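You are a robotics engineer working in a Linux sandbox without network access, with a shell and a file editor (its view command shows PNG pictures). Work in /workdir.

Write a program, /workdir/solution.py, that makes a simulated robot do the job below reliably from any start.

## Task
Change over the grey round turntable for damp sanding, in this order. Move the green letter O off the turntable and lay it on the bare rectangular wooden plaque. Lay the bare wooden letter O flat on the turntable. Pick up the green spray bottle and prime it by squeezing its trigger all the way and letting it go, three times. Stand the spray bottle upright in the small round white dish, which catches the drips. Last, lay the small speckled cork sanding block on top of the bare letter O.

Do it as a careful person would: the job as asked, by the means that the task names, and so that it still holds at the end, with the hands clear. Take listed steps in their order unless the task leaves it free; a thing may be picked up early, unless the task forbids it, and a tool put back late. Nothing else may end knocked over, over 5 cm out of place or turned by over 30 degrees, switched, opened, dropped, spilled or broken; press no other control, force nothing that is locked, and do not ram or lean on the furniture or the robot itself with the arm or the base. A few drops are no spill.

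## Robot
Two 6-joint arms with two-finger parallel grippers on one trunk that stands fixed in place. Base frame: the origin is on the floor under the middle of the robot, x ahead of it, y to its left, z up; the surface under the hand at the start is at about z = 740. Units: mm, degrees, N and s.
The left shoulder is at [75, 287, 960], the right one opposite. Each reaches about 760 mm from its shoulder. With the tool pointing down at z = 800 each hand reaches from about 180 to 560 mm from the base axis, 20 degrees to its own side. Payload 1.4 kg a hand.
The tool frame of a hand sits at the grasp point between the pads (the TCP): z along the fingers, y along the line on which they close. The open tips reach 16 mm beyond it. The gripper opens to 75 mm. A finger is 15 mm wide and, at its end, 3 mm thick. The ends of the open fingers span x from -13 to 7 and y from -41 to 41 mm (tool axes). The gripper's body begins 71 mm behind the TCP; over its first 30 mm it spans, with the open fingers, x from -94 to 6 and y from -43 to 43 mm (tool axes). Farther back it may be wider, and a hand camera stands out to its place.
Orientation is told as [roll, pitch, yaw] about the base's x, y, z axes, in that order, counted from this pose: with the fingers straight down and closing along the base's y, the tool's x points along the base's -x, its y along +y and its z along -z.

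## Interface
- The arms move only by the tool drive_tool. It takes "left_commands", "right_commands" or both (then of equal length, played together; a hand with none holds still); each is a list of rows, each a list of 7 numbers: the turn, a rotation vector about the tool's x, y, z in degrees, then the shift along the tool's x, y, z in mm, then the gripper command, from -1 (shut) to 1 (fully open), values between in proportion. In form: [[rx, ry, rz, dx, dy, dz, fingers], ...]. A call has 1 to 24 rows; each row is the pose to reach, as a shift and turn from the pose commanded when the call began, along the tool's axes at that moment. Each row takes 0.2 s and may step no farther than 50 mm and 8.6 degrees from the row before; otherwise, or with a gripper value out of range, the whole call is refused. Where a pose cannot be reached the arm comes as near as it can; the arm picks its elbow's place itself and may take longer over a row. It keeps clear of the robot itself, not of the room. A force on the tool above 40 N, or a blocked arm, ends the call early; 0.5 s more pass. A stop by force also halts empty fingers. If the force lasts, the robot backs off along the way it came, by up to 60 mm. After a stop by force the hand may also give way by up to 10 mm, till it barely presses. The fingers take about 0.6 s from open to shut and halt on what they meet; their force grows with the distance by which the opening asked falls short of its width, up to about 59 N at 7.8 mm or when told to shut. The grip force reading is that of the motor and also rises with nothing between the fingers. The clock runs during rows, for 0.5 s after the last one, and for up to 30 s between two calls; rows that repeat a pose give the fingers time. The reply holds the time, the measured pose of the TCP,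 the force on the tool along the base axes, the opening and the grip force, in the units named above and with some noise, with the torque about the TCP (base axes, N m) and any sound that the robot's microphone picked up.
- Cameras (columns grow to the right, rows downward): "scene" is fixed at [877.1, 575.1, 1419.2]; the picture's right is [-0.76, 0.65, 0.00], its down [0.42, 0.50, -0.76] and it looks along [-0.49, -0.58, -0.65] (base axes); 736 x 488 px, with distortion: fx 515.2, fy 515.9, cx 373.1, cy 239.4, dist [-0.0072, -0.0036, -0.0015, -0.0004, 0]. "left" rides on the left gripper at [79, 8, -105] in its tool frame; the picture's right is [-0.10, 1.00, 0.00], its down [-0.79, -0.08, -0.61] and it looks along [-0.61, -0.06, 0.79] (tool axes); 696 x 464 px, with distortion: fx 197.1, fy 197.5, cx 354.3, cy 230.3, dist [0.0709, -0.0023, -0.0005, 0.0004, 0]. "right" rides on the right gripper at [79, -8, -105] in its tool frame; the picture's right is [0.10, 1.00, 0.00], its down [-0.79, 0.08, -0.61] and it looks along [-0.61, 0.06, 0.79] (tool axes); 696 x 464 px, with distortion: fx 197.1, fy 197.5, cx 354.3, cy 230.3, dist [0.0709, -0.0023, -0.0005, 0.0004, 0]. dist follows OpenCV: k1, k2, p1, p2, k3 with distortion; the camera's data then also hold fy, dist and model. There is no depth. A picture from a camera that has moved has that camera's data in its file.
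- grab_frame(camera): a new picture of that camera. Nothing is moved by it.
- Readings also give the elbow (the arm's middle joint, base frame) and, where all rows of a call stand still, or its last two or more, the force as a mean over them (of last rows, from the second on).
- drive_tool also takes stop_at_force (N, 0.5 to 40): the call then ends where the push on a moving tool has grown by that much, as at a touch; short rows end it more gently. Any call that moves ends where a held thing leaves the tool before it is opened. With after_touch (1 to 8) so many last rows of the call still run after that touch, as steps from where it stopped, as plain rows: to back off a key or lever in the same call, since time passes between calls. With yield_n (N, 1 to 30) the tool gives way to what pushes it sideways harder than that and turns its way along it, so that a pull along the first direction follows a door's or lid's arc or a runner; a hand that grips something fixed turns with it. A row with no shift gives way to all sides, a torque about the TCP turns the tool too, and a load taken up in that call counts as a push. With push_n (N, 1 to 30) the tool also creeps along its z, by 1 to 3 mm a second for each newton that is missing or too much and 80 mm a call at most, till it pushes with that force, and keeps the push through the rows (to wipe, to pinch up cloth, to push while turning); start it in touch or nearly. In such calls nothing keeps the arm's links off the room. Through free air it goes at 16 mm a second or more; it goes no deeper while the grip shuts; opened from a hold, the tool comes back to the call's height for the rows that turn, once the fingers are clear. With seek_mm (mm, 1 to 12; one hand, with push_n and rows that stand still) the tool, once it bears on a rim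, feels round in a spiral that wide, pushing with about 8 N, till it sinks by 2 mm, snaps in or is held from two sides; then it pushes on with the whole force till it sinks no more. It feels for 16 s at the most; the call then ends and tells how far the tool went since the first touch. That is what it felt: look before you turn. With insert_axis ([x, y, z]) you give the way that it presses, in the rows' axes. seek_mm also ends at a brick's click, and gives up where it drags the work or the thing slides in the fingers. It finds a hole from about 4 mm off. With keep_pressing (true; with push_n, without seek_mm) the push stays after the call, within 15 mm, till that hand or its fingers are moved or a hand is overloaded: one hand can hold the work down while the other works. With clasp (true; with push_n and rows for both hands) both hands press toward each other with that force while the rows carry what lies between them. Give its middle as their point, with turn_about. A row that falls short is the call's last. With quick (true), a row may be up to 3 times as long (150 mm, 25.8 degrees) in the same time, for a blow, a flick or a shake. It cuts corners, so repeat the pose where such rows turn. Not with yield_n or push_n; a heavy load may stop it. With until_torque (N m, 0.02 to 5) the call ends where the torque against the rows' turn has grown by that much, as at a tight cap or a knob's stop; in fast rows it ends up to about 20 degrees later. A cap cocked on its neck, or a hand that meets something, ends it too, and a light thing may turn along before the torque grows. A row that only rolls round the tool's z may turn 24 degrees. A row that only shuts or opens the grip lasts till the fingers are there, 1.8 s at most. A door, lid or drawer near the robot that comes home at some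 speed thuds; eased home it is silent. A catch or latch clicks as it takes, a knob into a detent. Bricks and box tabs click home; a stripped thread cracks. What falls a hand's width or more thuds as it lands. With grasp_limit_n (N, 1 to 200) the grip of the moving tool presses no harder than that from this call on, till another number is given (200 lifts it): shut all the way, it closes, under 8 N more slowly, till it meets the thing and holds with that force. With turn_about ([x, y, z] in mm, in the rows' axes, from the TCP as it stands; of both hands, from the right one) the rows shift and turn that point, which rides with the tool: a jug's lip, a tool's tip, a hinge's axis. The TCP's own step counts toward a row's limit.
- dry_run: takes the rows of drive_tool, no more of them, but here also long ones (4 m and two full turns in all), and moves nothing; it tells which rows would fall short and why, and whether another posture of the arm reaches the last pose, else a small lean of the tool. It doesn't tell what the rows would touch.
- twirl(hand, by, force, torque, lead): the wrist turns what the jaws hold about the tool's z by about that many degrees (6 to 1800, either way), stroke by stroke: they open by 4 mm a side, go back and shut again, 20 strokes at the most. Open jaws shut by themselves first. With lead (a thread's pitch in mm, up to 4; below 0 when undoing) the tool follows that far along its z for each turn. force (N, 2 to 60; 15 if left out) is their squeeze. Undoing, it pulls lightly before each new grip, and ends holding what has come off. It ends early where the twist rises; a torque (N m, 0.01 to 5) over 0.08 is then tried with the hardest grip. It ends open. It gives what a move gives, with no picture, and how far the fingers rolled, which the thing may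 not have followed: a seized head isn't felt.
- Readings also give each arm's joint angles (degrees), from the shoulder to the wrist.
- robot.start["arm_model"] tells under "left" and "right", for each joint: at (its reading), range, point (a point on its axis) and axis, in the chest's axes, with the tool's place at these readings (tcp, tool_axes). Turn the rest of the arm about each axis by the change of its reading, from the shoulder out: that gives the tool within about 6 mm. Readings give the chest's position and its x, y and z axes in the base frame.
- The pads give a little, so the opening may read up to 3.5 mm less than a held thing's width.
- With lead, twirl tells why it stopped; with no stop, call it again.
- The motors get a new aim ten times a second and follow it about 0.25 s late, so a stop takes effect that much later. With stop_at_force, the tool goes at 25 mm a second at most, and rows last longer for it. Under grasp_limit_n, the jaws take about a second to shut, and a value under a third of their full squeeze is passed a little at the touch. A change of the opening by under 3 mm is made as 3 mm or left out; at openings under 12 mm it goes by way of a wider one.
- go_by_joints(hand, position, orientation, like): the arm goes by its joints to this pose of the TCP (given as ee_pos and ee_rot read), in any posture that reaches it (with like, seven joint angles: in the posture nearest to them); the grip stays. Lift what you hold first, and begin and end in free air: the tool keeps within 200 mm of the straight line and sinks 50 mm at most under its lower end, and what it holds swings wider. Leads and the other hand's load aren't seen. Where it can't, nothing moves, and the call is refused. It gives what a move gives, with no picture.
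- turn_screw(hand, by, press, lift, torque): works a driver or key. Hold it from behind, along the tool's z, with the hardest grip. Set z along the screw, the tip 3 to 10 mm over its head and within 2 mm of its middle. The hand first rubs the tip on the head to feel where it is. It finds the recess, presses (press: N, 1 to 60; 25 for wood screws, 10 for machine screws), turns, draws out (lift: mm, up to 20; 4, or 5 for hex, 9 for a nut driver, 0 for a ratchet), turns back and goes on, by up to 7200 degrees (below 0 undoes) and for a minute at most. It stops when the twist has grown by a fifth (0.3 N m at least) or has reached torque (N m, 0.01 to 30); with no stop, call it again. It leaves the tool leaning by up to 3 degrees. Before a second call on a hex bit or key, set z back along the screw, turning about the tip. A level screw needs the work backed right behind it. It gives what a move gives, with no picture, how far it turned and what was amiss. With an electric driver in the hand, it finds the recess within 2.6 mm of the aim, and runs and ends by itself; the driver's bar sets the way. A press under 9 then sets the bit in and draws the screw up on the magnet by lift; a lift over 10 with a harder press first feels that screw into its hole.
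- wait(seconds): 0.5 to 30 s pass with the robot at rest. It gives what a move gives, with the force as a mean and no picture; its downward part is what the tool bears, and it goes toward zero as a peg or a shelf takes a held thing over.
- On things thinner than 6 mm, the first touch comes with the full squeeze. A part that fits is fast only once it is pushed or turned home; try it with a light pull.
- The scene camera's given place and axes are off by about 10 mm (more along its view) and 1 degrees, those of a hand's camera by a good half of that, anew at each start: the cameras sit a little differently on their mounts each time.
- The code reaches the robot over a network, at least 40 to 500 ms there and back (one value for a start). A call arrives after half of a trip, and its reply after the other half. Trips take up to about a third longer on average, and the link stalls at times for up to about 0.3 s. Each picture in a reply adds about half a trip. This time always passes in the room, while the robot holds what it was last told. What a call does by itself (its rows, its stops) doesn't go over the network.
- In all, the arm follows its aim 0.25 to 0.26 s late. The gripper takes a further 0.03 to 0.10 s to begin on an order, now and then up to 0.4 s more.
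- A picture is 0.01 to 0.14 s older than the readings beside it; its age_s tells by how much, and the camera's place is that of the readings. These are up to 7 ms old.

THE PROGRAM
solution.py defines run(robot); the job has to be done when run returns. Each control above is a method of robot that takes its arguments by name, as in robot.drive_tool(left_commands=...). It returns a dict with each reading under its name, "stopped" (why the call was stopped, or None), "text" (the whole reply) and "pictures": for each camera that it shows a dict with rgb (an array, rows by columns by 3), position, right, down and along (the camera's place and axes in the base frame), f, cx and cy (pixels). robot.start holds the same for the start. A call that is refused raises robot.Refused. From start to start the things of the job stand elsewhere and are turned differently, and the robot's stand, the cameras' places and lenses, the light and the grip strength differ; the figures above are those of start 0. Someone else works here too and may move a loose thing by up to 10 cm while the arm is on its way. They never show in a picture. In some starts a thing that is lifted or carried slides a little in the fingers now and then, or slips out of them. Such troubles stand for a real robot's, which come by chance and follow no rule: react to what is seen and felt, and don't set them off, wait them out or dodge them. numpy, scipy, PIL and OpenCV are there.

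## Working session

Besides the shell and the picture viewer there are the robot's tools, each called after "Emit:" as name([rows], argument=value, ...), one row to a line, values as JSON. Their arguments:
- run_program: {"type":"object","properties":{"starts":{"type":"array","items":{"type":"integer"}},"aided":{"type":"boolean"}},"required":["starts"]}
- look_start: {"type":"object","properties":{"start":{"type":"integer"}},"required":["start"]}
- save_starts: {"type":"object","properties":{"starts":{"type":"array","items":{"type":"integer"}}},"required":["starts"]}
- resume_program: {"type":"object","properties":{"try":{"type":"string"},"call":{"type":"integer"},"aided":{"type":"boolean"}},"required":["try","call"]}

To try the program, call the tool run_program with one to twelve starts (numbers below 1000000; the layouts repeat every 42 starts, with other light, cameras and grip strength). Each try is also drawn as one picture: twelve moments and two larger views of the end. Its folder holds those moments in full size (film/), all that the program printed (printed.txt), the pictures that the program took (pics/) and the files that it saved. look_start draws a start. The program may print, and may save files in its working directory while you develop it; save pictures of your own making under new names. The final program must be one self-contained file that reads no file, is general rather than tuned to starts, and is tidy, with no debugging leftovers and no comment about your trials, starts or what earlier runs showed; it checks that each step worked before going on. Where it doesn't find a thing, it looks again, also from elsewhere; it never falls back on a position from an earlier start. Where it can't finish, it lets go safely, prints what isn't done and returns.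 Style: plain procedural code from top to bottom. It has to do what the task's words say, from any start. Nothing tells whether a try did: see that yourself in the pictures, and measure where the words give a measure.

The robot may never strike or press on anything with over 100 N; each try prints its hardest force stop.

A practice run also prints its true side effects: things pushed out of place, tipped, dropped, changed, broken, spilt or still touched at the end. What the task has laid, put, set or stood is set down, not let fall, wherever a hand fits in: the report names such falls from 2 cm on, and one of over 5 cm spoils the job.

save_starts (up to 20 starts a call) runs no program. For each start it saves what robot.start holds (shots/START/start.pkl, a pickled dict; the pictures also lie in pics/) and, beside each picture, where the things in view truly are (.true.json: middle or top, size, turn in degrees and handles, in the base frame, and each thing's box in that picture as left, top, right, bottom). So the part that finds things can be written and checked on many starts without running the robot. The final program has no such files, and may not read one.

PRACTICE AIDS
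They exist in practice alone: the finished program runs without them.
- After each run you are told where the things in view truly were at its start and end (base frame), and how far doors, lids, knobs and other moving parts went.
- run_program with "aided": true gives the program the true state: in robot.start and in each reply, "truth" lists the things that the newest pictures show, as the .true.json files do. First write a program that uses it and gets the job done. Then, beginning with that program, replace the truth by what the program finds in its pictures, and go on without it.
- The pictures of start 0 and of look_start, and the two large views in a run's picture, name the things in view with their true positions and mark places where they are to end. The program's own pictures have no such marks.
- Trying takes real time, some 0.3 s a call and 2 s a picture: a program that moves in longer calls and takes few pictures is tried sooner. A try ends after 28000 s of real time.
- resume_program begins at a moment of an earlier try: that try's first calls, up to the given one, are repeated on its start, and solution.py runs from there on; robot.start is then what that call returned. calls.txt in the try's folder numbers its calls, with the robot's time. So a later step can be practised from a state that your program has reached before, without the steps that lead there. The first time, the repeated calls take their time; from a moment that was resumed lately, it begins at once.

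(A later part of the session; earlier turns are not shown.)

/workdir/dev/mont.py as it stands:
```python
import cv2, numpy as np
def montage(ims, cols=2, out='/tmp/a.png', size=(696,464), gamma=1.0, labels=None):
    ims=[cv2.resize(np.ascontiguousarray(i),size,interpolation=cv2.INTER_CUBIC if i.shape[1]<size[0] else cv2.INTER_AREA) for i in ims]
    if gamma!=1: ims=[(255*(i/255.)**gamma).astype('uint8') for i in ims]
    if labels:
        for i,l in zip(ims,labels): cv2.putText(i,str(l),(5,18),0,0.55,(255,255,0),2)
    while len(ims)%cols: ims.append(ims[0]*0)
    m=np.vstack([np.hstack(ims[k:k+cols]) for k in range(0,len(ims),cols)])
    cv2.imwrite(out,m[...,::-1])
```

View /workdir/runs/071_start4100/film.png

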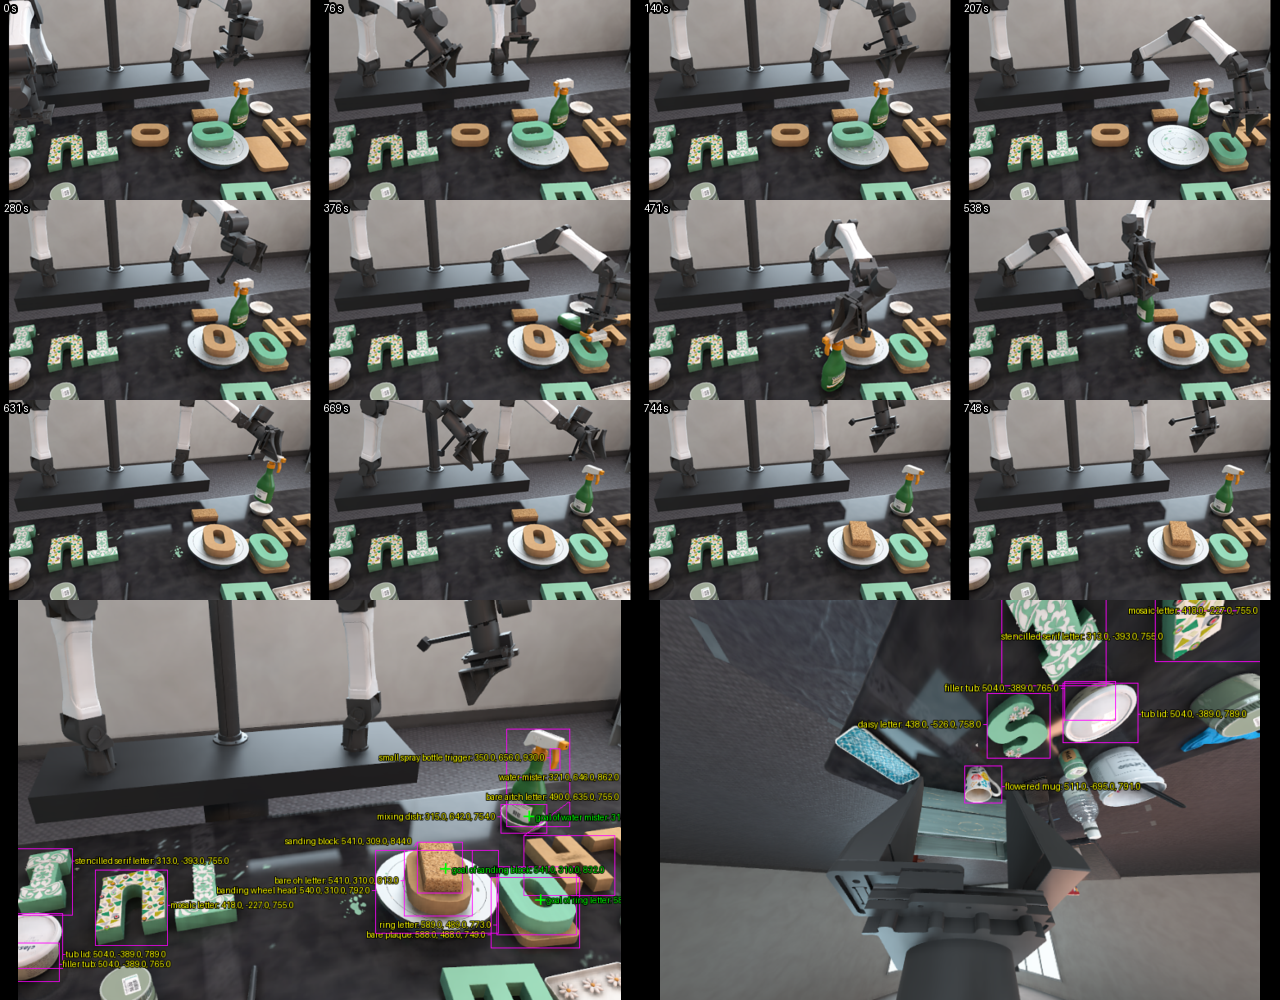

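View /workdir/runs/071_start4103/film.png

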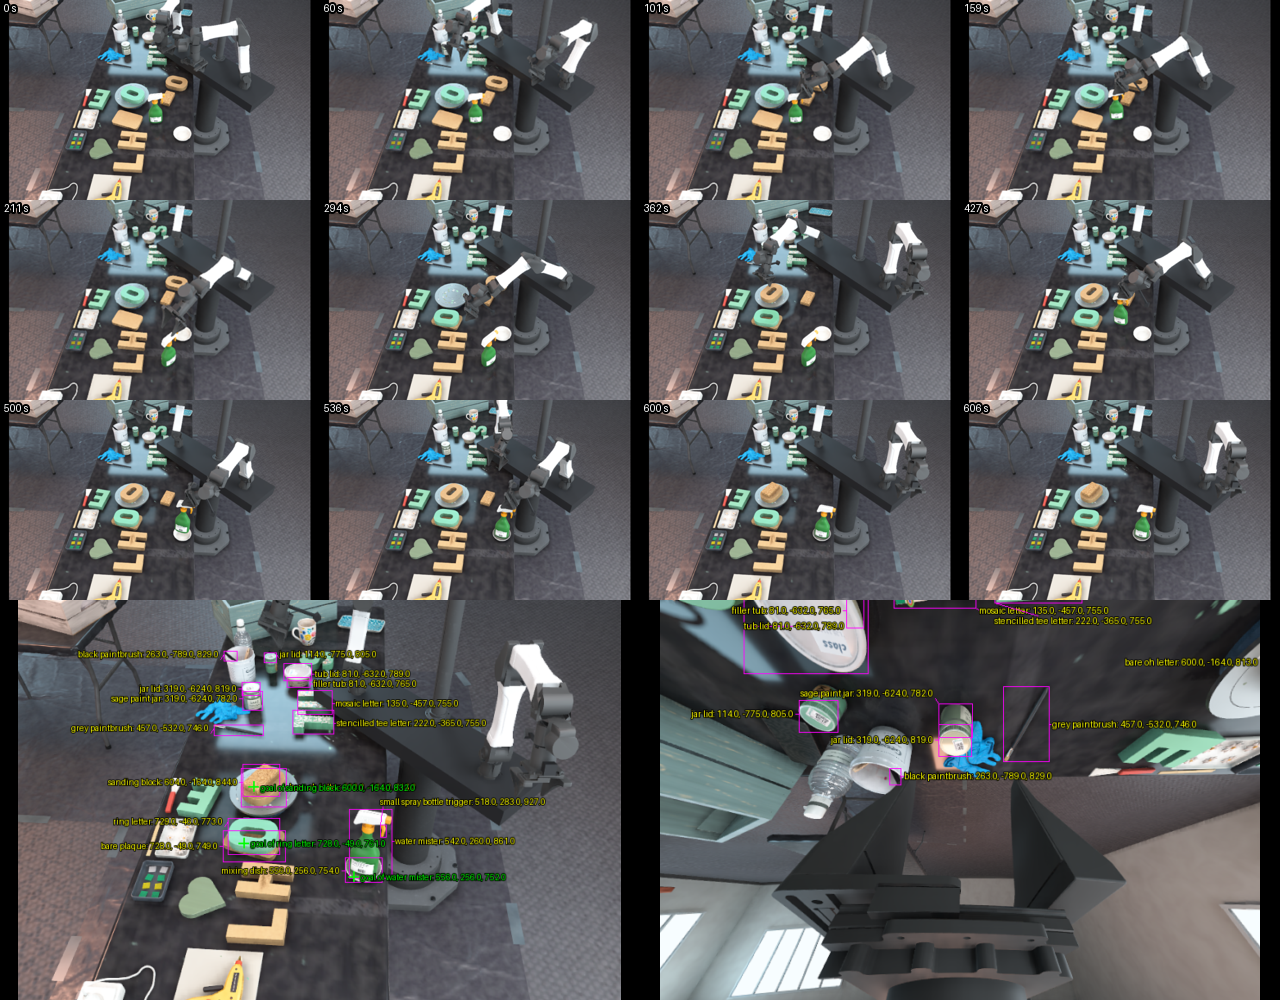

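Emit:
run_program(starts=[4106,4107,4108,4109,4110,4111,4112,4113,4114,4115,4116,4117])

```text
start 4106: the program ran to its end; ended at 448 s after 235 calls; force stops 0; side effects: none; picture: runs/072_start4106/film.png
truly, at the start (base frame, mm): ring letter middle [571.0, 364.0, 813.0], turned 33.0 degrees; bare plaque middle [627.0, 510.0, 749.0], turned -177.0 degrees; bare oh letter middle [493.0, 82.0, 755.0], turned 91.0 degrees; banding wheel top top [590.0, 360.0, 798.0], turned -90.0 degrees; water mister middle [251.0, 450.0, 852.0], turned -129.0 degrees; small spray bottle trigger middle [271.0, 474.0, 920.0], turned to -0.0 degrees (shut 0.0, open 20.0); mixing dish middle [280.0, 601.0, 754.0], turned -76.0 degrees; sanding block middle [262.0, 282.0, 755.0], turned 48.0 degrees; stencilled serif letter middle [363.0, -343.0, 755.0], turned -90.0 degrees; filler crumb middle [319.0, -298.0, 741.0], turned -90.0 degrees; tub lid middle [554.0, -339.0, 789.0], turned -144.0 degrees; mosaic letter middle [468.0, -177.0, 755.0], turned -90.0 degrees; filler tub middle [554.0, -339.0, 765.0], turned -144.0 degrees; daisy letter middle [488.0, -476.0, 758.0], turned -90.0 degrees; stencilled tee letter middle [465.0, -51.0, 755.0], turned -90.0 degrees; jar lid middle [678.0, -417.0, 805.0], turned -97.0 degrees
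truly, at the end (base frame, mm): ring letter middle [630.0, 529.0, 773.0], turned 84.0 degrees; bare plaque middle [628.0, 510.0, 749.0], turned -177.0 degrees; bare oh letter middle [587.0, 360.0, 813.0], turned 91.0 degrees; banding wheel top top [590.0, 360.0, 798.0], turned -88.0 degrees; water mister middle [290.0, 599.0, 862.0], turned -178.0 degrees; small spray bottle trigger middle [321.0, 599.0, 929.0], turned to -0.0 degrees (shut 0.0, open 20.0); mixing dish middle [281.0, 601.0, 754.0], turned -76.0 degrees; sanding block middle [580.0, 360.0, 844.0], turned -109.0 degrees; stencilled serif letter middle [363.0, -343.0, 755.0], turned -90.0 degrees; daisy letter middle [488.0, -476.0, 758.0], turned -90.0 degrees; patterned dish middle [302.0, -814.0, 750.0], turned 166.0 degrees; flowered mug middle [561.0, -645.0, 791.0], turned -154.0 degrees
truly, parts that move: small spray bottle trigger turns from 0 (shut) to 20 (open) degrees: -0 at the start, -0 to 20 on the way, -0 at the end; banding wheel head turns from 0 (shut) to 360 (open) degrees: -0 at the start, -0 to 2.6 on the way, 2.4 at the end
Trouble: the left hand did not come in line with the bare O
The turntable is changed over.

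start 4107: the program ran to its end; ended at 429 s after 242 calls; force stops 0; side effects: none; picture: runs/072_start4107/film.png
truly, at the start (base frame, mm): ring letter middle [538.0, 332.0, 813.0], turned 43.0 degrees; bare plaque middle [510.0, 501.0, 749.0], turned -7.0 degrees; bare oh letter middle [368.0, 83.0, 755.0], turned 11.0 degrees; banding wheel top top [540.0, 310.0, 798.0], turned -90.0 degrees; water mister middle [202.0, 466.0, 852.0], turned 1.0 degrees; small spray bottle trigger middle [171.0, 465.0, 920.0], turned to -0.0 degrees (shut 0.0, open 20.0); mixing dish middle [286.0, 662.0, 754.0], turned 137.0 degrees; sanding block middle [328.0, 283.0, 755.0], turned -162.0 degrees; mosaic letter middle [418.0, -227.0, 755.0], turned -90.0 degrees; tub lid middle [504.0, -389.0, 789.0], turned -144.0 degrees; stencilled serif letter middle [313.0, -393.0, 755.0], turned -90.0 degrees; filler tub middle [504.0, -389.0, 765.0], turned -144.0 degrees; filler crumb middle [269.0, -348.0, 741.0], turned -90.0 degrees; stencilled tee letter middle [415.0, -101.0, 755.0], turned -90.0 degrees; daisy letter middle [438.0, -526.0, 758.0], turned -90.0 degrees; jar lid middle [667.0, -216.0, 819.0], turned -155.0 degrees
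truly, at the end (base frame, mm): ring letter middle [509.0, 502.0, 773.0], turned 84.0 degrees; bare plaque middle [510.0, 501.0, 749.0], turned -6.0 degrees; bare oh letter middle [539.0, 311.0, 813.0], turned 34.0 degrees; water mister middle [280.0, 655.0, 861.0], turned 30.0 degrees; small spray bottle trigger middle [254.0, 637.0, 929.0], turned to -0.0 degrees (shut 0.0, open 20.0); mixing dish middle [287.0, 663.0, 754.0], turned 137.0 degrees; sanding block middle [540.0, 313.0, 844.0], turned 124.0 degrees; stencilled serif letter middle [313.0, -393.0, 755.0], turned -90.0 degrees; daisy letter middle [438.0, -526.0, 758.0], turned -90.0 degrees; tub lid middle [504.0, -389.0, 789.0], turned -144.0 degrees; filler tub middle [504.0, -389.0, 765.0], turned -144.0 degrees; flowered mug middle [511.0, -695.0, 791.0], turned -154.0 degrees; bare aitch letter middle [490.0, 635.0, 755.0], turned -93.0 degrees; mosaic letter middle [418.0, -227.0, 755.0], turned -90.0 degrees; banding wheel head middle [540.0, 310.0, 792.0], turned to 4.3 degrees (shut 0.0, open 360.0)
truly, parts that move: small spray bottle trigger turns from 0 (shut) to 20 (open) degrees: -0 at the start, -0 to 20 on the way, -0 at the end; banding wheel head turns from 0 (shut) to 360 (open) degrees: -0 at the start, -0 to 4.3 on the way, 4.3 at the end
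The turntable is changed over.

start 4108: the program ran to its end; ended at 525 s after 270 calls; force stops 0; side effects: none; picture: runs/072_start4108/film.png
truly, at the start (base frame, mm): ring letter middle [615.0, -147.0, 813.0], turned -172.0 degrees; bare plaque middle [728.0, -44.0, 749.0], turned -63.0 degrees; bare oh letter middle [397.0, -115.0, 755.0], turned 167.0 degrees; banding wheel top top [601.0, -163.0, 798.0], turned -135.0 degrees; water mister middle [470.0, 178.0, 852.0], turned -33.0 degrees; small spray bottle trigger middle [444.0, 194.0, 920.0], turned to -0.0 degrees (shut 0.0, open 20.0); mixing dish middle [610.0, 245.0, 754.0], turned -46.0 degrees; sanding block middle [293.0, 12.0, 755.0], turned -128.0 degrees; stencilled tee letter middle [222.0, -365.0, 755.0], turned -135.0 degrees; banding wheel head middle [601.0, -163.0, 792.0], turned to 0.0 degrees (shut 0.0, open 360.0); banding wheel middle [601.0, -163.0, 762.0], turned -135.0 degrees; mosaic letter middle [135.0, -457.0, 755.0], turned -135.0 degrees
truly, at the end (base frame, mm): ring letter middle [729.0, -27.0, 773.0], turned -135.0 degrees; bare plaque middle [730.0, -45.0, 749.0], turned -63.0 degrees; bare oh letter middle [601.0, -163.0, 813.0], turned 125.0 degrees; water mister middle [602.0, 244.0, 862.0], turned -5.0 degrees; small spray bottle trigger middle [571.0, 246.0, 929.0], turned to -0.0 degrees (shut 0.0, open 20.0); mixing dish middle [610.0, 245.0, 754.0], turned -46.0 degrees; sanding block middle [602.0, -162.0, 844.0], turned -144.0 degrees; jar lid middle [319.0, -624.0, 819.0], turned 160.0 degrees; sage paint jar middle [319.0, -624.0, 782.0], turned 160.0 degrees; mosaic letter middle [135.0, -457.0, 755.0], turned -135.0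 degrees; stencilled tee letter middle [222.0, -365.0, 755.0], turned -135.0 degrees; tub lid middle [81.0, -632.0, 789.0], turned 171.0 degrees; filler tub middle [81.0, -632.0, 765.0], turned 171.0 degrees; black paintbrush middle [263.0, -789.0, 829.0], turned -174.0 degrees; grey paintbrush middle [457.0, -532.0, 746.0], turned -57.0 degrees; jar lid middle [114.0, -775.0, 805.0], turned -142.0 degrees
truly, parts that move: small spray bottle trigger turns from 0 (shut) to 20 (open) degrees: -0 at the start, -0 to 20 on the way, -0 at the end; banding wheel head turns from 0 (shut) to 360 (open) degrees: 0 at the start, -0.9 to 2.2 on the way, 0.2 at the end
Trouble: the right hand did not come in line with the bare O
The turntable is changed over.

start 4109: the program ran to its end; ended at 367 s after 228 calls; force stops 0; side effects: none; picture: runs/072_start4109/film.png
truly, at the start (base frame, mm): ring letter middle [617.0, 11.0, 813.0], turned 93.0 degrees; bare plaque middle [602.0, 169.0, 749.0], turned 5.0 degrees; bare oh letter middle [578.0, -240.0, 755.0], turned 29.0 degrees; banding wheel top top [640.0, 10.0, 798.0], turned -90.0 degrees; water mister middle [295.0, 70.0, 852.0], turned -24.0 degrees; small spray bottle trigger middle [267.0, 83.0, 920.0], turned to -0.0 degrees (shut 0.0, open 20.0); mixing dish middle [404.0, 292.0, 754.0], turned 18.0 degrees; sanding block middle [320.0, -106.0, 755.0], turned 117.0 degrees; banding wheel head middle [640.0, 10.0, 792.0], turned to -0.0 degrees (shut 0.0, open 360.0); bare aitch letter middle [590.0, 335.0, 755.0], turned -93.0 degrees; stencilled tee letter middle [515.0, -401.0, 755.0], turned -90.0 degrees; banding wheel middle [640.0, 10.0, 762.0], turned -90.0 degrees
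truly, at the end (base frame, mm): ring letter middle [603.0, 181.0, 773.0], turned 95.0 degrees; bare plaque middle [603.0, 169.0, 749.0], turned 5.0 degrees; bare oh letter middle [640.0, 9.0, 813.0], turned 104.0 degrees; banding wheel top top [640.0, 10.0, 798.0], turned -87.0 degrees; water mister middle [395.0, 292.0, 861.0], turned 3.0 degrees; mixing dish middle [405.0, 292.0, 754.0], turned 18.0 degrees; sanding block middle [648.0, 4.0, 844.0], turned 157.0 degrees; stencilled serif letter middle [413.0, -693.0, 755.0], turned -90.0 degrees; mosaic letter middle [518.0, -527.0, 755.0], turned -90.0 degrees; stencilled tee letter middle [515.0, -401.0, 755.0], turned -90.0 degrees
truly, parts that move: small spray bottle trigger turns from 0 (shut) to 20 (open) degrees: -0 at the start, -0 to 20 on the way, -0 at the end; banding wheel head turns from 0 (shut) to 360 (open) degrees: -0 at the start, -0.2 to 3.5 on the way, 3.3 at the end
The turntable is changed over.

start 4110: the program ran to its end; ended at 408 s after 246 calls; force stops 0; side effects: none; picture: runs/072_start4110/film.png
truly, at the start (base frame, mm): ring letter middle [299.0, -587.0, 813.0], turned -38.0 degrees; bare plaque middle [510.0, -560.0, 749.0], turned -90.0 degrees; bare oh letter middle [98.0, -514.0, 755.0], turned 173.0 degrees; banding wheel top top [310.0, -590.0, 798.0], turned 180.0 degrees; water mister middle [390.0, -383.0, 852.0], turned 128.0 degrees; small spray bottle trigger middle [409.0, -407.0, 920.0], turned to -0.0 degrees (shut 0.0, open 20.0); mixing dish middle [603.0, -374.0, 754.0], turned -4.0 degrees; sanding block middle [268.0, -229.0, 755.0], turned -153.0 degrees; banding wheel head middle [310.0, -590.0, 792.0], turned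 to -0.0 degrees (shut 0.0, open 360.0); banding wheel middle [310.0, -590.0, 762.0], turned -180.0 degrees
truly, at the end (base frame, mm): ring letter middle [509.0, -559.0, 773.0], turned 0.0 degrees; bare plaque middle [510.0, -560.0, 749.0], turned -90.0 degrees; bare oh letter middle [311.0, -589.0, 813.0], turned 150.0 degrees; banding wheel top top [310.0, -590.0, 798.0], turned -178.0 degrees; water mister middle [611.0, -375.0, 862.0], turned 180.0 degrees; small spray bottle trigger middle [641.0, -376.0, 930.0], turned to -0.0 degrees (shut 0.0, open 20.0); mixing dish middle [603.0, -374.0, 754.0], turned -5.0 degrees; sanding block middle [310.0, -589.0, 844.0], turned -130.0 degrees; banding wheel head middle [310.0, -590.0, 792.0], turned to 1.6 degrees (shut 0.0, open 360.0); banding wheel middle [310.0, -590.0, 762.0], turned 180.0 degrees
truly, parts that move: small spray bottle trigger turns from 0 (shut) to 20 (open) degrees: -0 at the start, -0 to 20 on the way, -0 at the end; banding wheel head turns from 0 (shut) to 360 (open) degrees: -0 at the start, -0.2 to 2 on the way, 1.6 at the end
Trouble: the fingers did not get round the trigger
The turntable is changed over.

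start 4111: the program ran to its end; ended at 688 s after 360 calls; force stops 0; side effects: none; picture: runs/072_start4111/film.png
truly, at the start (base frame, mm): ring letter middle [631.0, -230.0, 813.0], turned -129.0 degrees; bare plaque middle [726.0, -80.0, 749.0], turned 137.0 degrees; bare oh letter middle [277.0, -153.0, 755.0], turned -44.0 degrees; banding wheel top top [636.0, -198.0, 798.0], turned -135.0 degrees; water mister middle [595.0, 51.0, 852.0], turned 163.0 degrees; small spray bottle trigger middle [624.0, 42.0, 920.0], turned to -0.0 degrees (shut 0.0, open 20.0); mixing dish middle [738.0, 222.0, 754.0], turned 171.0 degrees; sanding block middle [442.0, -91.0, 755.0], turned -21.0 degrees; mosaic letter middle [171.0, -492.0, 755.0], turned -135.0 degrees; stencilled tee letter middle [258.0, -400.0, 755.0], turned -135.0 degrees; jar lid middle [355.0, -659.0, 819.0], turned 160.0 degrees; tub lid middle [117.0, -667.0, 789.0], turned 171.0 degrees; sage paint jar middle [355.0, -659.0, 782.0], turned 160.0 degrees; filler tub middle [117.0, -667.0, 765.0], turned 171.0 degrees; stencilled serif letter middle [-21.0, -535.0, 755.0], turned -135.0 degrees; grey paintbrush middle [492.0, -567.0, 746.0], turned -57.0 degrees
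truly, at the end (base frame, mm): ring letter middle [717.0, -37.0, 773.0], turned -76.0 degrees; bare plaque middle [729.0, -81.0, 749.0], turned 137.0 degrees; bare oh letter middle [637.0, -199.0, 813.0], turned -81.0 degrees; banding wheel top top [636.0, -198.0, 798.0], turned -136.0 degrees; water mister middle [746.0, 221.0, 862.0], turned 169.0 degrees; small spray bottle trigger middle [776.0, 215.0, 930.0], turned to -0.0 degrees (shut 0.0, open 20.0); mixing dish middle [739.0, 222.0, 754.0], turned 171.0 degrees; sanding block middle [640.0, -198.0, 844.0], turned 9.0 degrees; jar lid middle [355.0, -659.0, 819.0], turned 160.0 degrees; mosaic letter middle [171.0, -492.0, 755.0], turned -135.0 degrees; stencilled tee letter middle [258.0, -400.0, 755.0], turned -135.0 degrees; tub lid middle [117.0, -667.0, 789.0], turned 171.0 degrees; sage paint jar middle [355.0, -659.0, 782.0], turned 160.0 degrees; filler tub middle [117.0, -667.0, 765.0], turned 171.0 degrees; black paintbrush middle [298.0, -824.0, 829.0], turned -174.0 degrees; stencilled serif letter middle [-21.0, -535.0, 755.0], turned -135.0 degrees
truly, parts that move: small spray bottle trigger turns from 0 (shut) to 20 (open) degrees: -0 at the start, -0 to 20 on the way, -0 at the end; banding wheel head turns from 0 (shut) to 360 (open) degrees: 0 at the start, -1.3 to 0 on the way, -1.2 at the end; glue gun trigger turns from 0 (shut) to 22 (open) degrees: -0 at the start, -0 to -0 on the way, -0 at the end
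The turntable is changed over.

start 4112: the program ran to its end; ended at 512 s after 271 calls; force stops 0; side effects: none; picture: runs/072_start4112/film.png
truly, at the start (base frame, mm): ring letter middle [573.0, -228.0, 813.0], turned 49.0 degrees; bare plaque middle [695.0, -90.0, 749.0], turned -28.0 degrees; bare oh letter middle [345.0, -204.0, 755.0], turned 112.0 degrees; banding wheel top top [601.0, -233.0, 798.0], turned -135.0 degrees; water mister middle [414.0, 78.0, 852.0], turned -23.0 degrees; small spray bottle trigger middle [385.0, 90.0, 920.0], turned to -0.0 degrees (shut 0.0, open 20.0); mixing dish middle [575.0, 94.0, 754.0], turned 117.0 degrees; sanding block middle [433.0, -93.0, 755.0], turned 132.0 degrees; stencilled tee letter middle [222.0, -436.0, 755.0], turned -135.0 degrees; banding wheel head middle [601.0, -233.0, 792.0], turned to -0.0 degrees (shut 0.0, open 360.0); banding wheel middle [601.0, -233.0, 762.0], turned -135.0 degrees; mosaic letter middle [135.0, -527.0, 755.0], turned -135.0 degrees
truly, at the end (base frame, mm): ring letter middle [698.0, -75.0, 773.0], turned 86.0 degrees; bare plaque middle [696.0, -90.0, 749.0], turned -28.0 degrees; bare oh letter middle [602.0, -238.0, 813.0], turned 109.0 degrees; banding wheel top top [601.0, -233.0, 798.0], turned -128.0 degrees; water mister middle [567.0, 93.0, 862.0], turned -8.0 degrees; small spray bottle trigger middle [537.0, 96.0, 930.0], turned to -0.0 degrees (shut 0.0, open 20.0); mixing dish middle [575.0, 94.0, 754.0], turned 116.0 degrees; sanding block middle [607.0, -240.0, 844.0], turned -166.0 degrees; stencilled tee letter middle [222.0, -436.0, 755.0], turned -135.0 degrees; jar lid middle [319.0, -695.0, 819.0], turned 160.0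 degrees; mosaic letter middle [135.0, -527.0, 755.0], turned -135.0 degrees; sage paint jar middle [319.0, -695.0, 782.0], turned 160.0 degrees; tub lid middle [81.0, -703.0, 789.0], turned 171.0 degrees; filler tub middle [81.0, -703.0, 765.0], turned 171.0 degrees; grey paintbrush middle [457.0, -603.0, 746.0], turned -57.0 degrees; crumpled glove middle [423.0, -719.0, 746.0]
truly, parts that move: small spray bottle trigger turns from 0 (shut) to 20 (open) degrees: -0 at the start, -0 to 20 on the way, -0 at the end; banding wheel head turns from 0 (shut) to 360 (open) degrees: -0 at the start, -1.2 to 7.1 on the way, 7.1 at the end
The turntable is changed over.

start 4113: the program ran to its end; ended at 513 s after 295 calls; force stops 0; side effects: none; picture: runs/072_start4113/film.png
truly, at the start (base frame, mm): ring letter middle [570.0, 328.0, 813.0], turned -171.0 degrees; bare plaque middle [560.0, 510.0, 749.0], turned 0.0 degrees; bare oh letter middle [561.0, 91.0, 755.0], turned -108.0 degrees; banding wheel top top [590.0, 310.0, 798.0], turned -90.0 degrees; water mister middle [424.0, 335.0, 852.0], turned 177.0 degrees; small spray bottle trigger middle [455.0, 334.0, 920.0], turned to -0.0 degrees (shut 0.0, open 20.0); mixing dish middle [344.0, 523.0, 754.0], turned 163.0 degrees; sanding block middle [291.0, 321.0, 755.0], turned 172.0 degrees; stencilled tee letter middle [465.0, -101.0, 755.0], turned -90.0 degrees; mosaic letter middle [468.0, -227.0, 755.0], turned -90.0 degrees; banding wheel head middle [590.0, 310.0, 792.0], turned to -0.0 degrees (shut 0.0, open 360.0); banding wheel middle [590.0, 310.0, 762.0], turned -90.0 degrees
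truly, at the end (base frame, mm): ring letter middle [553.0, 508.0, 773.0], turned -89.0 degrees; bare plaque middle [560.0, 510.0, 749.0], turned 0.0 degrees; bare oh letter middle [588.0, 311.0, 813.0], turned -112.0 degrees; water mister middle [352.0, 520.0, 862.0], turned 163.0 degrees; small spray bottle trigger middle [381.0, 511.0, 930.0], turned to -0.0 degrees (shut 0.0, open 20.0); mixing dish middle [345.0, 523.0, 754.0], turned 163.0 degrees; sanding block middle [581.0, 313.0, 844.0], turned 66.0 degrees; stencilled serif letter middle [363.0, -393.0, 755.0], turned -90.0 degrees; daisy letter middle [488.0, -526.0, 758.0], turned -90.0 degrees; tub lid middle [554.0, -389.0, 789.0], turned -144.0 degrees; bare aitch letter middle [540.0, 635.0, 755.0], turned -93.0 degrees; filler tub middle [554.0, -389.0, 765.0], turned -144.0 degrees; flowered mug middle [561.0, -695.0, 791.0], turned -154.0 degrees
truly, parts that move: small spray bottle trigger turns from 0 (shut) to 20 (open) degrees: -0 at the start, -0 to 20 on the way, -0 at the end; banding wheel head turns from 0 (shut) to 360 (open) degrees: -0 at the start, -0.2 to 0.5 on the way, 0.4 at the end
Trouble: the fingers did not get round the trigger
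The turntable is changed over.

start 4114: the program ran to its end; ended at 630 s after 358 calls; force stops 0; side effects: none; picture: runs/072_start4114/film.png
truly, at the start (base frame, mm): ring letter middle [502.0, 321.0, 813.0], turned 2.0 degrees; bare plaque middle [604.0, 499.0, 749.0], turned 8.0 degrees; bare oh letter middle [446.0, 51.0, 755.0], turned 64.0 degrees; banding wheel top top [540.0, 310.0, 798.0], turned -90.0 degrees; water mister middle [256.0, 402.0, 852.0], turned -167.0 degrees; small spray bottle trigger middle [286.0, 409.0, 920.0], turned to -0.0 degrees (shut 0.0, open 20.0); mixing dish middle [184.0, 646.0, 754.0], turned 179.0 degrees; sanding block middle [304.0, 215.0, 755.0], turned 86.0 degrees; mosaic letter middle [418.0, -227.0, 755.0], turned -90.0 degrees; tub lid middle [504.0, -389.0, 789.0], turned -144.0 degrees; stencilled serif letter middle [313.0, -393.0, 755.0], turned -90.0 degrees; filler tub middle [504.0, -389.0, 765.0], turned -144.0 degrees; stencilled tee letter middle [415.0, -101.0, 755.0], turned -90.0 degrees; daisy letter middle [438.0, -526.0, 758.0], turned -90.0 degrees; jar lid middle [667.0, -216.0, 819.0], turned -155.0 degrees; jar lid middle [628.0, -467.0, 805.0], turned -97.0 degrees
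truly, at the end (base frame, mm): ring letter middle [605.0, 498.0, 773.0], turned 99.0 degrees; bare plaque middle [605.0, 499.0, 749.0], turned 8.0 degrees; bare oh letter middle [543.0, 308.0, 813.0], turned 76.0 degrees; water mister middle [189.0, 653.0, 862.0], turned -155.0 degrees; small spray bottle trigger middle [215.0, 669.0, 930.0], turned to -0.0 degrees (shut 0.0, open 20.0); mixing dish middle [184.0, 646.0, 754.0], turned 179.0 degrees; sanding block middle [544.0, 306.0, 844.0], turned 163.0 degrees; stencilled serif letter middle [313.0, -393.0, 755.0], turned -90.0 degrees; daisy letter middle [438.0, -526.0, 758.0], turned -90.0 degrees; tub lid middle [504.0, -389.0, 789.0], turned -144.0 degrees; bare aitch letter middle [490.0, 635.0, 755.0], turned -93.0 degrees; filler tub middle [504.0, -389.0, 765.0], turned -144.0 degrees; flowered mug middle [511.0, -695.0, 791.0], turned -154.0 degrees; mosaic letter middle [418.0, -227.0, 755.0], turned -90.0 degrees; banding wheel head middle [540.0, 310.0, 792.0], turned to 5.9 degrees (shut 0.0, open 360.0)
truly, parts that move: small spray bottle trigger turns from 0 (shut) to 20 (open) degrees: -0 at the start, -0 to 20 on the way, -0 at the end; banding wheel head turns from 0 (shut) to 360 (open) degrees: -0 at the start, -0.6 to 5.9 on the way, 5.9 at the end
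Trouble: the bottle does not rest well on the dish
The turntable is changed over.

start 4115: the program ran to its end; ended at 613 s after 326 calls; force stops 0; side effects: none; picture: runs/072_start4115/film.png
truly, at the start (base frame, mm): ring letter middle [559.0, 292.0, 813.0], turned 161.0 degrees; bare plaque middle [591.0, 490.0, 749.0], turned 0.0 degrees; bare oh letter middle [365.0, 95.0, 755.0], turned -163.0 degrees; banding wheel top top [540.0, 310.0, 798.0], turned -90.0 degrees; water mister middle [207.0, 432.0, 852.0], turned -81.0 degrees; small spray bottle trigger middle [202.0, 463.0, 920.0], turned to -0.0 degrees (shut 0.0, open 20.0); mixing dish middle [341.0, 519.0, 754.0], turned 4.0 degrees; sanding block middle [311.0, 300.0, 755.0], turned 154.0 degrees; mosaic letter middle [418.0, -227.0, 755.0], turned -90.0 degrees; tub lid middle [504.0, -389.0, 789.0], turned -144.0 degrees; stencilled serif letter middle [313.0, -393.0, 755.0], turned -90.0 degrees; filler tub middle [504.0, -389.0, 765.0], turned -144.0 degrees; stencilled tee letter middle [415.0, -101.0, 755.0], turned -90.0 degrees; daisy letter middle [438.0, -526.0, 758.0], turned -90.0 degrees; jar lid middle [667.0, -216.0, 819.0], turned -155.0 degrees; jar lid middle [628.0, -467.0, 805.0], turned -97.0 degrees
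truly, at the end (base frame, mm): ring letter middle [591.0, 490.0, 773.0], turned 91.0 degrees; bare plaque middle [591.0, 490.0, 749.0], turned 0.0 degrees; bare oh letter middle [541.0, 310.0, 813.0], turned -158.0 degrees; water mister middle [351.0, 519.0, 862.0], turned -174.0 degrees; small spray bottle trigger middle [381.0, 521.0, 930.0], turned to -0.0 degrees (shut 0.0, open 20.0); mixing dish middle [344.0, 520.0, 754.0], turned 4.0 degrees; sanding block middle [544.0, 311.0, 844.0], turned 123.0 degrees; stencilled serif letter middle [313.0, -393.0, 755.0], turned -90.0 degrees; daisy letter middle [438.0, -526.0, 758.0], turned -90.0 degrees; tub lid middle [504.0, -389.0, 789.0], turned -144.0 degrees; bare aitch letter middle [490.0, 635.0, 755.0], turned -93.0 degrees; filler tub middle [504.0, -389.0, 765.0], turned -144.0 degrees; flowered mug middle [511.0, -695.0, 791.0], turned -154.0 degrees; mosaic letter middle [418.0, -227.0, 755.0], turned -90.0 degrees; banding wheel head middle [540.0, 310.0, 792.0], turned to 7.3 degrees (shut 0.0, open 360.0)
truly, parts that move: small spray bottle trigger turns from 0 (shut) to 20 (open) degrees: -0 at the start, -0 to 20 on the way, -0 at the end; banding wheel head turns from 0 (shut) to 360 (open) degrees: 0 at the start, 0 to 7.3 on the way, 7.3 at the end
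Trouble: the bottle does not rest well on the dish
The turntable is changed over.

start 4116: the program ran to its end; ended at 401 s after 235 calls; force stops 0; side effects: none; picture: runs/072_start4116/film.png
truly, at the start (base frame, mm): ring letter middle [608.0, -172.0, 813.0], turned 1.0 degrees; bare plaque middle [688.0, -22.0, 749.0], turned -38.0 degrees; bare oh letter middle [337.0, -218.0, 755.0], turned 6.0 degrees; banding wheel top top [601.0, -163.0, 798.0], turned -135.0 degrees; water mister middle [524.0, 80.0, 852.0], turned 149.0 degrees; small spray bottle trigger middle [550.0, 64.0, 920.0], turned to -0.0 degrees (shut 0.0, open 20.0); mixing dish middle [591.0, 282.0, 754.0], turned -137.0 degrees; sanding block middle [311.0, -3.0, 755.0], turned 140.0 degrees; stencilled tee letter middle [222.0, -365.0, 755.0], turned -135.0 degrees; banding wheel head middle [601.0, -163.0, 792.0], turned to 0.0 degrees (shut 0.0, open 360.0); banding wheel middle [601.0, -163.0, 762.0], turned -135.0 degrees; mosaic letter middle [135.0, -457.0, 755.0], turned -135.0 degrees
truly, at the end (base frame, mm): ring letter middle [697.0, 9.0, 773.0], turned -63.0 degrees; bare plaque middle [690.0, -21.0, 749.0], turned -38.0 degrees; bare oh letter middle [602.0, -163.0, 813.0], turned -19.0 degrees; water mister middle [598.0, 279.0, 861.0], turned 176.0 degrees; small spray bottle trigger middle [629.0, 275.0, 929.0], turned to -0.0 degrees (shut 0.0, open 20.0); mixing dish middle [589.0, 282.0, 754.0], turned -137.0 degrees; sanding block middle [603.0, -163.0, 844.0], turned 47.0 degrees; jar lid middle [319.0, -624.0, 819.0], turned 160.0 degrees; sage paint jar middle [319.0, -624.0, 782.0], turned 160.0 degrees; mosaic letter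 middle [135.0, -457.0, 755.0], turned -135.0 degrees; stencilled tee letter middle [222.0, -365.0, 755.0], turned -135.0 degrees; tub lid middle [81.0, -632.0, 789.0], turned 171.0 degrees; filler tub middle [81.0, -632.0, 765.0], turned 171.0 degrees; black paintbrush middle [263.0, -789.0, 829.0], turned -174.0 degrees; grey paintbrush middle [457.0, -532.0, 746.0], turned -57.0 degrees; jar lid middle [114.0, -775.0, 805.0], turned -142.0 degrees
truly, parts that move: small spray bottle trigger turns from 0 (shut) to 20 (open) degrees: -0 at the start, -0 to 20 on the way, -0 at the end; banding wheel head turns from 0 (shut) to 360 (open) degrees: 0 at the start, -6.9 to 0 on the way, -6.9 at the end
The turntable is changed over.

start 4117: the program ran to its end; ended at 551 s after 306 calls; force stops 0; side effects: none; picture: runs/072_start4117/film.png
truly, at the start (base frame, mm): ring letter middle [626.0, 18.0, 813.0], turned -170.0 degrees; bare plaque middle [670.0, 169.0, 749.0], turned 9.0 degrees; bare oh letter middle [507.0, -190.0, 755.0], turned -83.0 degrees; banding wheel top top [640.0, 10.0, 798.0], turned -90.0 degrees; water mister middle [445.0, 97.0, 852.0], turned 96.0 degrees; small spray bottle trigger middle [448.0, 67.0, 920.0], turned to -0.0 degrees (shut 0.0, open 20.0); mixing dish middle [419.0, 363.0, 754.0], turned 143.0 degrees; sanding block middle [293.0, -114.0, 755.0], turned 82.0 degrees; mosaic letter middle [518.0, -527.0, 755.0], turned -90.0 degrees; stencilled tee letter middle [515.0, -401.0, 755.0], turned -90.0 degrees; stencilled serif letter middle [413.0, -693.0, 755.0], turned -90.0 degrees; banding wheel head middle [640.0, 10.0, 792.0], turned to -0.0 degrees (shut 0.0, open 360.0); bare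 aitch letter middle [590.0, 335.0, 755.0], turned -93.0 degrees
truly, at the end (base frame, mm): ring letter middle [671.0, 188.0, 773.0], turned -121.0 degrees; bare plaque middle [673.0, 168.0, 749.0], turned 8.0 degrees; bare oh letter middle [630.0, 7.0, 813.0], turned -76.0 degrees; banding wheel top top [640.0, 10.0, 798.0], turned -84.0 degrees; water mister middle [428.0, 364.0, 862.0], turned -179.0 degrees; small spray bottle trigger middle [458.0, 365.0, 930.0], turned to -0.0 degrees (shut 0.0, open 20.0); mixing dish middle [419.0, 363.0, 754.0], turned 143.0 degrees; sanding block middle [634.0, 12.0, 844.0], turned 18.0 degrees; stencilled serif letter middle [413.0, -693.0, 755.0], turned -90.0 degrees; mosaic letter middle [518.0, -527.0, 755.0], turned -90.0 degrees; stencilled tee letter middle [515.0, -401.0, 755.0], turned -90.0 degrees
truly, parts that move: small spray bottle trigger turns from 0 (shut) to 20 (open) degrees: -0 at the start, -0 to 20 on the way, -0 at the end; banding wheel head turns from 0 (shut) to 360 (open) degrees: -0 at the start, -0 to 5.6 on the way, 5.6 at the end; glue gun trigger turns from 0 (shut) to 22 (open) degrees: -0 at the start, -0 to -0 on the way, -0 at the end
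Trouble: the fingers did not get round the trigger
The turntable is changed over.
```

```bash
cd /workdir; cmp solution.py dev/final_v12.py && echo same; sed -n 1,60p solution.py; echo ...; grep -n "#" solution.py | grep -v -- "------" | cut -c1-170
```

```text
same
"""Changes the turntable over for damp sanding.

The shapes of the things are fitted to the edges in the pictures. One Kalman filter holds their
places together with the errors of the cameras and of the arms' readings. Every grasp, set-down and
path is chosen by reach and clearance, and every step is checked by touch and by sight.
Lengths are in mm, angles in degrees, poses are 4 x 4 matrices in the base frame.
"""
from itertools import product

import cv2
import numpy as np
from numpy.linalg import inv, norm
from scipy.spatial.transform import Rotation

TABLE = 740.0
SIDE = {"left": 1.0, "right": -1.0}
OTHER = {"left": "right", "right": "left"}
UP = np.array([0.0, 0.0, 1.0])
DOWN = np.diag([-1.0, 1.0, -1.0])


# ---------------------------------------------------------------- poses

def pose(position, rotation=np.eye(3)):
    position = np.asarray(position, float)
    T = np.zeros(np.broadcast_shapes(position.shape[:-1], rotation.shape[:-2]) + (4, 4))
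    T[..., :3, :3], T[..., :3, 3], T[..., 3, 3] = rotation, position, 1
    return T


def turn(axes, angles):
    return Rotation.from_euler(axes, angles, degrees=True).as_matrix()


def twist(x):
    """The pose of a shift and a rotation vector."""
    return pose(x[..., :3], Rotation.from_rotvec(x[..., 3:], degrees=True).as_matrix())


def untwist(T):
    return np.concatenate([T[..., :3, 3], Rotation.from_matrix(T[..., :3, :3]).as_rotvec(degrees=True)], -1)


def apply(T, points):
    return points @ np.swapaxes(T[..., :3, :3], -1, -2) + T[..., None, :3, 3]


def apart(A, B):
    """Distance and angle between two poses."""
    x = untwist(inv(A) @ B)
    return norm(x[..., :3], axis=-1), norm(x[..., 3:], axis=-1)


def raised(T, height):
    return pose(height * UP) @ T


def pointing(position, heading, tilt, roll=0):
    """A tool pose whose fingers lean from straight down towards a heading."""
    return pose(position, turn("ZY", np.stack(np.broadcast_arrays(heading, -tilt), -1)) @ DOWN @ turn("z", roll))
...
81:# A shape is a list of parts. A part is a stack of rounded rectangles, each given as
82:# (z, x from, x to, y from, y to, corner radius), with a colour and perhaps a hole through it.
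224:            "block": ["turntable", "bare O"]}  # what each thing can rest on, besides the table
277:# The filter's state: the twist of the scene camera; for each arm the offsets of its six joints,
278:# the shift of its base and the twist of its camera; and a twist for each thing.
441:    if "block" in world["dropped"]:  # it may have come down with its smooth side up
619:LIKELY = 0.55  # the part of such a merit that bears out a place where a thing is expected
620:COARSEST = 4.0  # mm a pixel, beyond which a picture is not searched
841:# For planning, a hand is a set of balls in its tool frame: x, y, z, radius and the gap it likes.
851:BLIND = {"green O": 8, "bare O": 8, "bottle": 8, "block": 32, "trigger": 40}  # the cost of a hand that cannot see
1138:# The squeezing hand comes from the side, with one finger before the trigger and one behind the collar.
1174:HIGH = TABLE + 275  # above every thing of the job
1175:FRICTION = np.array([[0, 0.05, 0.42, 0.4, 0.3, 0.22],  # degrees by which each joint trails its command,
1176:                     [0.4, 1.3, 0, 0, 0, 0]])  # and so many more for each metre of reach
1177:LONGEST_LAG = 42  # an arm that ends its rows much farther than this from its command counts as blocked
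1178:BERTH = 22  # the robot halts an arm that comes nearer than this to the other one
1179:SOFTNESS = np.array([0.72, 0.72, 0.72, 5.7, 5.7, 5.7])  # degrees for each N m
1180:WEIGHTS = {"green O": (2, 15), "bare O": (2, 15), "bottle": (5.4, 70), "block": (0.5, 15)}  # N, and the middle's height
1599:PULLED = 38, 54  # the opening across the collar and a trigger that is pulled all the way
1834:        world["aim off"][name] += 25 * thing_pose(world, name)[:3, 2] * [1, 1, 0]  # it leans away from what it rides on
```

```bash
cd /workdir; cat runs/069_*/printed.txt runs/07[012]_*/printed.txt | sed -e 's/left\|right/X/' | sort | uniq -c | sort -rn; echo; grep -l slipped runs/069_*/printed.txt runs/07[012]_*/printed.txt; grep -l Trouble runs/069_*/printed.txt runs/07[012]_*/printed.txt | wc -l; for d in runs/069_* runs/07[012]_*; do cmp -s $d/solution.py solution.py || echo diff $d; done
python - <<'E'
import sys,glob; sys.path.insert(0,'dev')
from mont import *
from PIL import Image
ims=[];labs=[]
for r,n in (('069_start4078',16),('071_start4101',16),('071_start4103',16)):
    fs=sorted(glob.glob(f'runs/{r}/pics/*_scene.png'))
    print(r,[f.split('/')[-1][:3] for f in fs])
E
```

```text
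     48 The turntable is changed over.
      5 Trouble: the fingers did not get round the trigger
      5 Trouble: the bottle slipped out of the X hand
      4 Trouble: the bottle does not rest well on the dish
      2 Trouble: the block is not where it was
      2 Trouble: the bare O slipped out of the X hand
      2 Trouble: the bare O is not where it was
      2 Trouble: the X hand did not come in line with the bare O
      1 Trouble: the green O slipped out of the X hand
      1 Trouble: the fingers did not get down round the green O
      1 Trouble: the fingers did not get down round the block
      1 Trouble: the bottle has to be held in another way
      1 Trouble: the block met something before it was down
      1 Trouble: the X hand did not come in line with the block
      1 Going on from the last command: it found no way there; nothing moved

runs/069_start4071/printed.txt
runs/069_start4078/printed.txt
runs/070_start4088/printed.txt
runs/071_start4100/printed.txt
runs/071_start4101/printed.txt
runs/071_start4103/printed.txt
runs/071_start4104/printed.txt
22
069_start4078 ['000', '035', '037', '040', '063', '065', '068', '093', '111', '113', '116', '127', '155', '182', '184', '190', '208', '230', '246', '273', '294', '296', '320', '333', '335', '357', '389', '391', '397', '414', '441', '460', '521', '523', '532', '540', '557', '559', '583', '595', '600', '602', '604', '606']
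071_start4101 ['000', '035', '037', '067', '082', '084', '108', '121', '123', '143', '145', '152', '171', '176', '211', '213', '219', '224', '237', '239', '261', '273', '278', '280', '282', '284']
071_start4103 ['000', '035', '038', '041', '058', '060', '063', '087', '109', '111', '117', '138', '160', '174', '191', '193', '218', '233', '235', '263', '280', '325', '327', '333', '338', '351', '353', '374', '386', '391', '393', '395', '397']
```

```bash
cd /workdir; python - <<'E'
import sys,glob; sys.path.insert(0,'dev')
from mont import *
from PIL import Image
ims=[];labs=[]
for r,ks in (('069_start4078',['040','063','065','068','093','111']),('071_start4101',['143','145','152','171','176','211']),('071_start4103',['041','058','060','063','087','109'])):
    for k in ks:
        ims.append(np.array(Image.open(f'runs/{r}/pics/{k}_scene.png').convert('RGB'))); labs.append(r[-4:]+' '+k)
montage(ims,3,'/tmp/a.png',size=(460,305),labels=labs)
E
```

```text
(no output)
```

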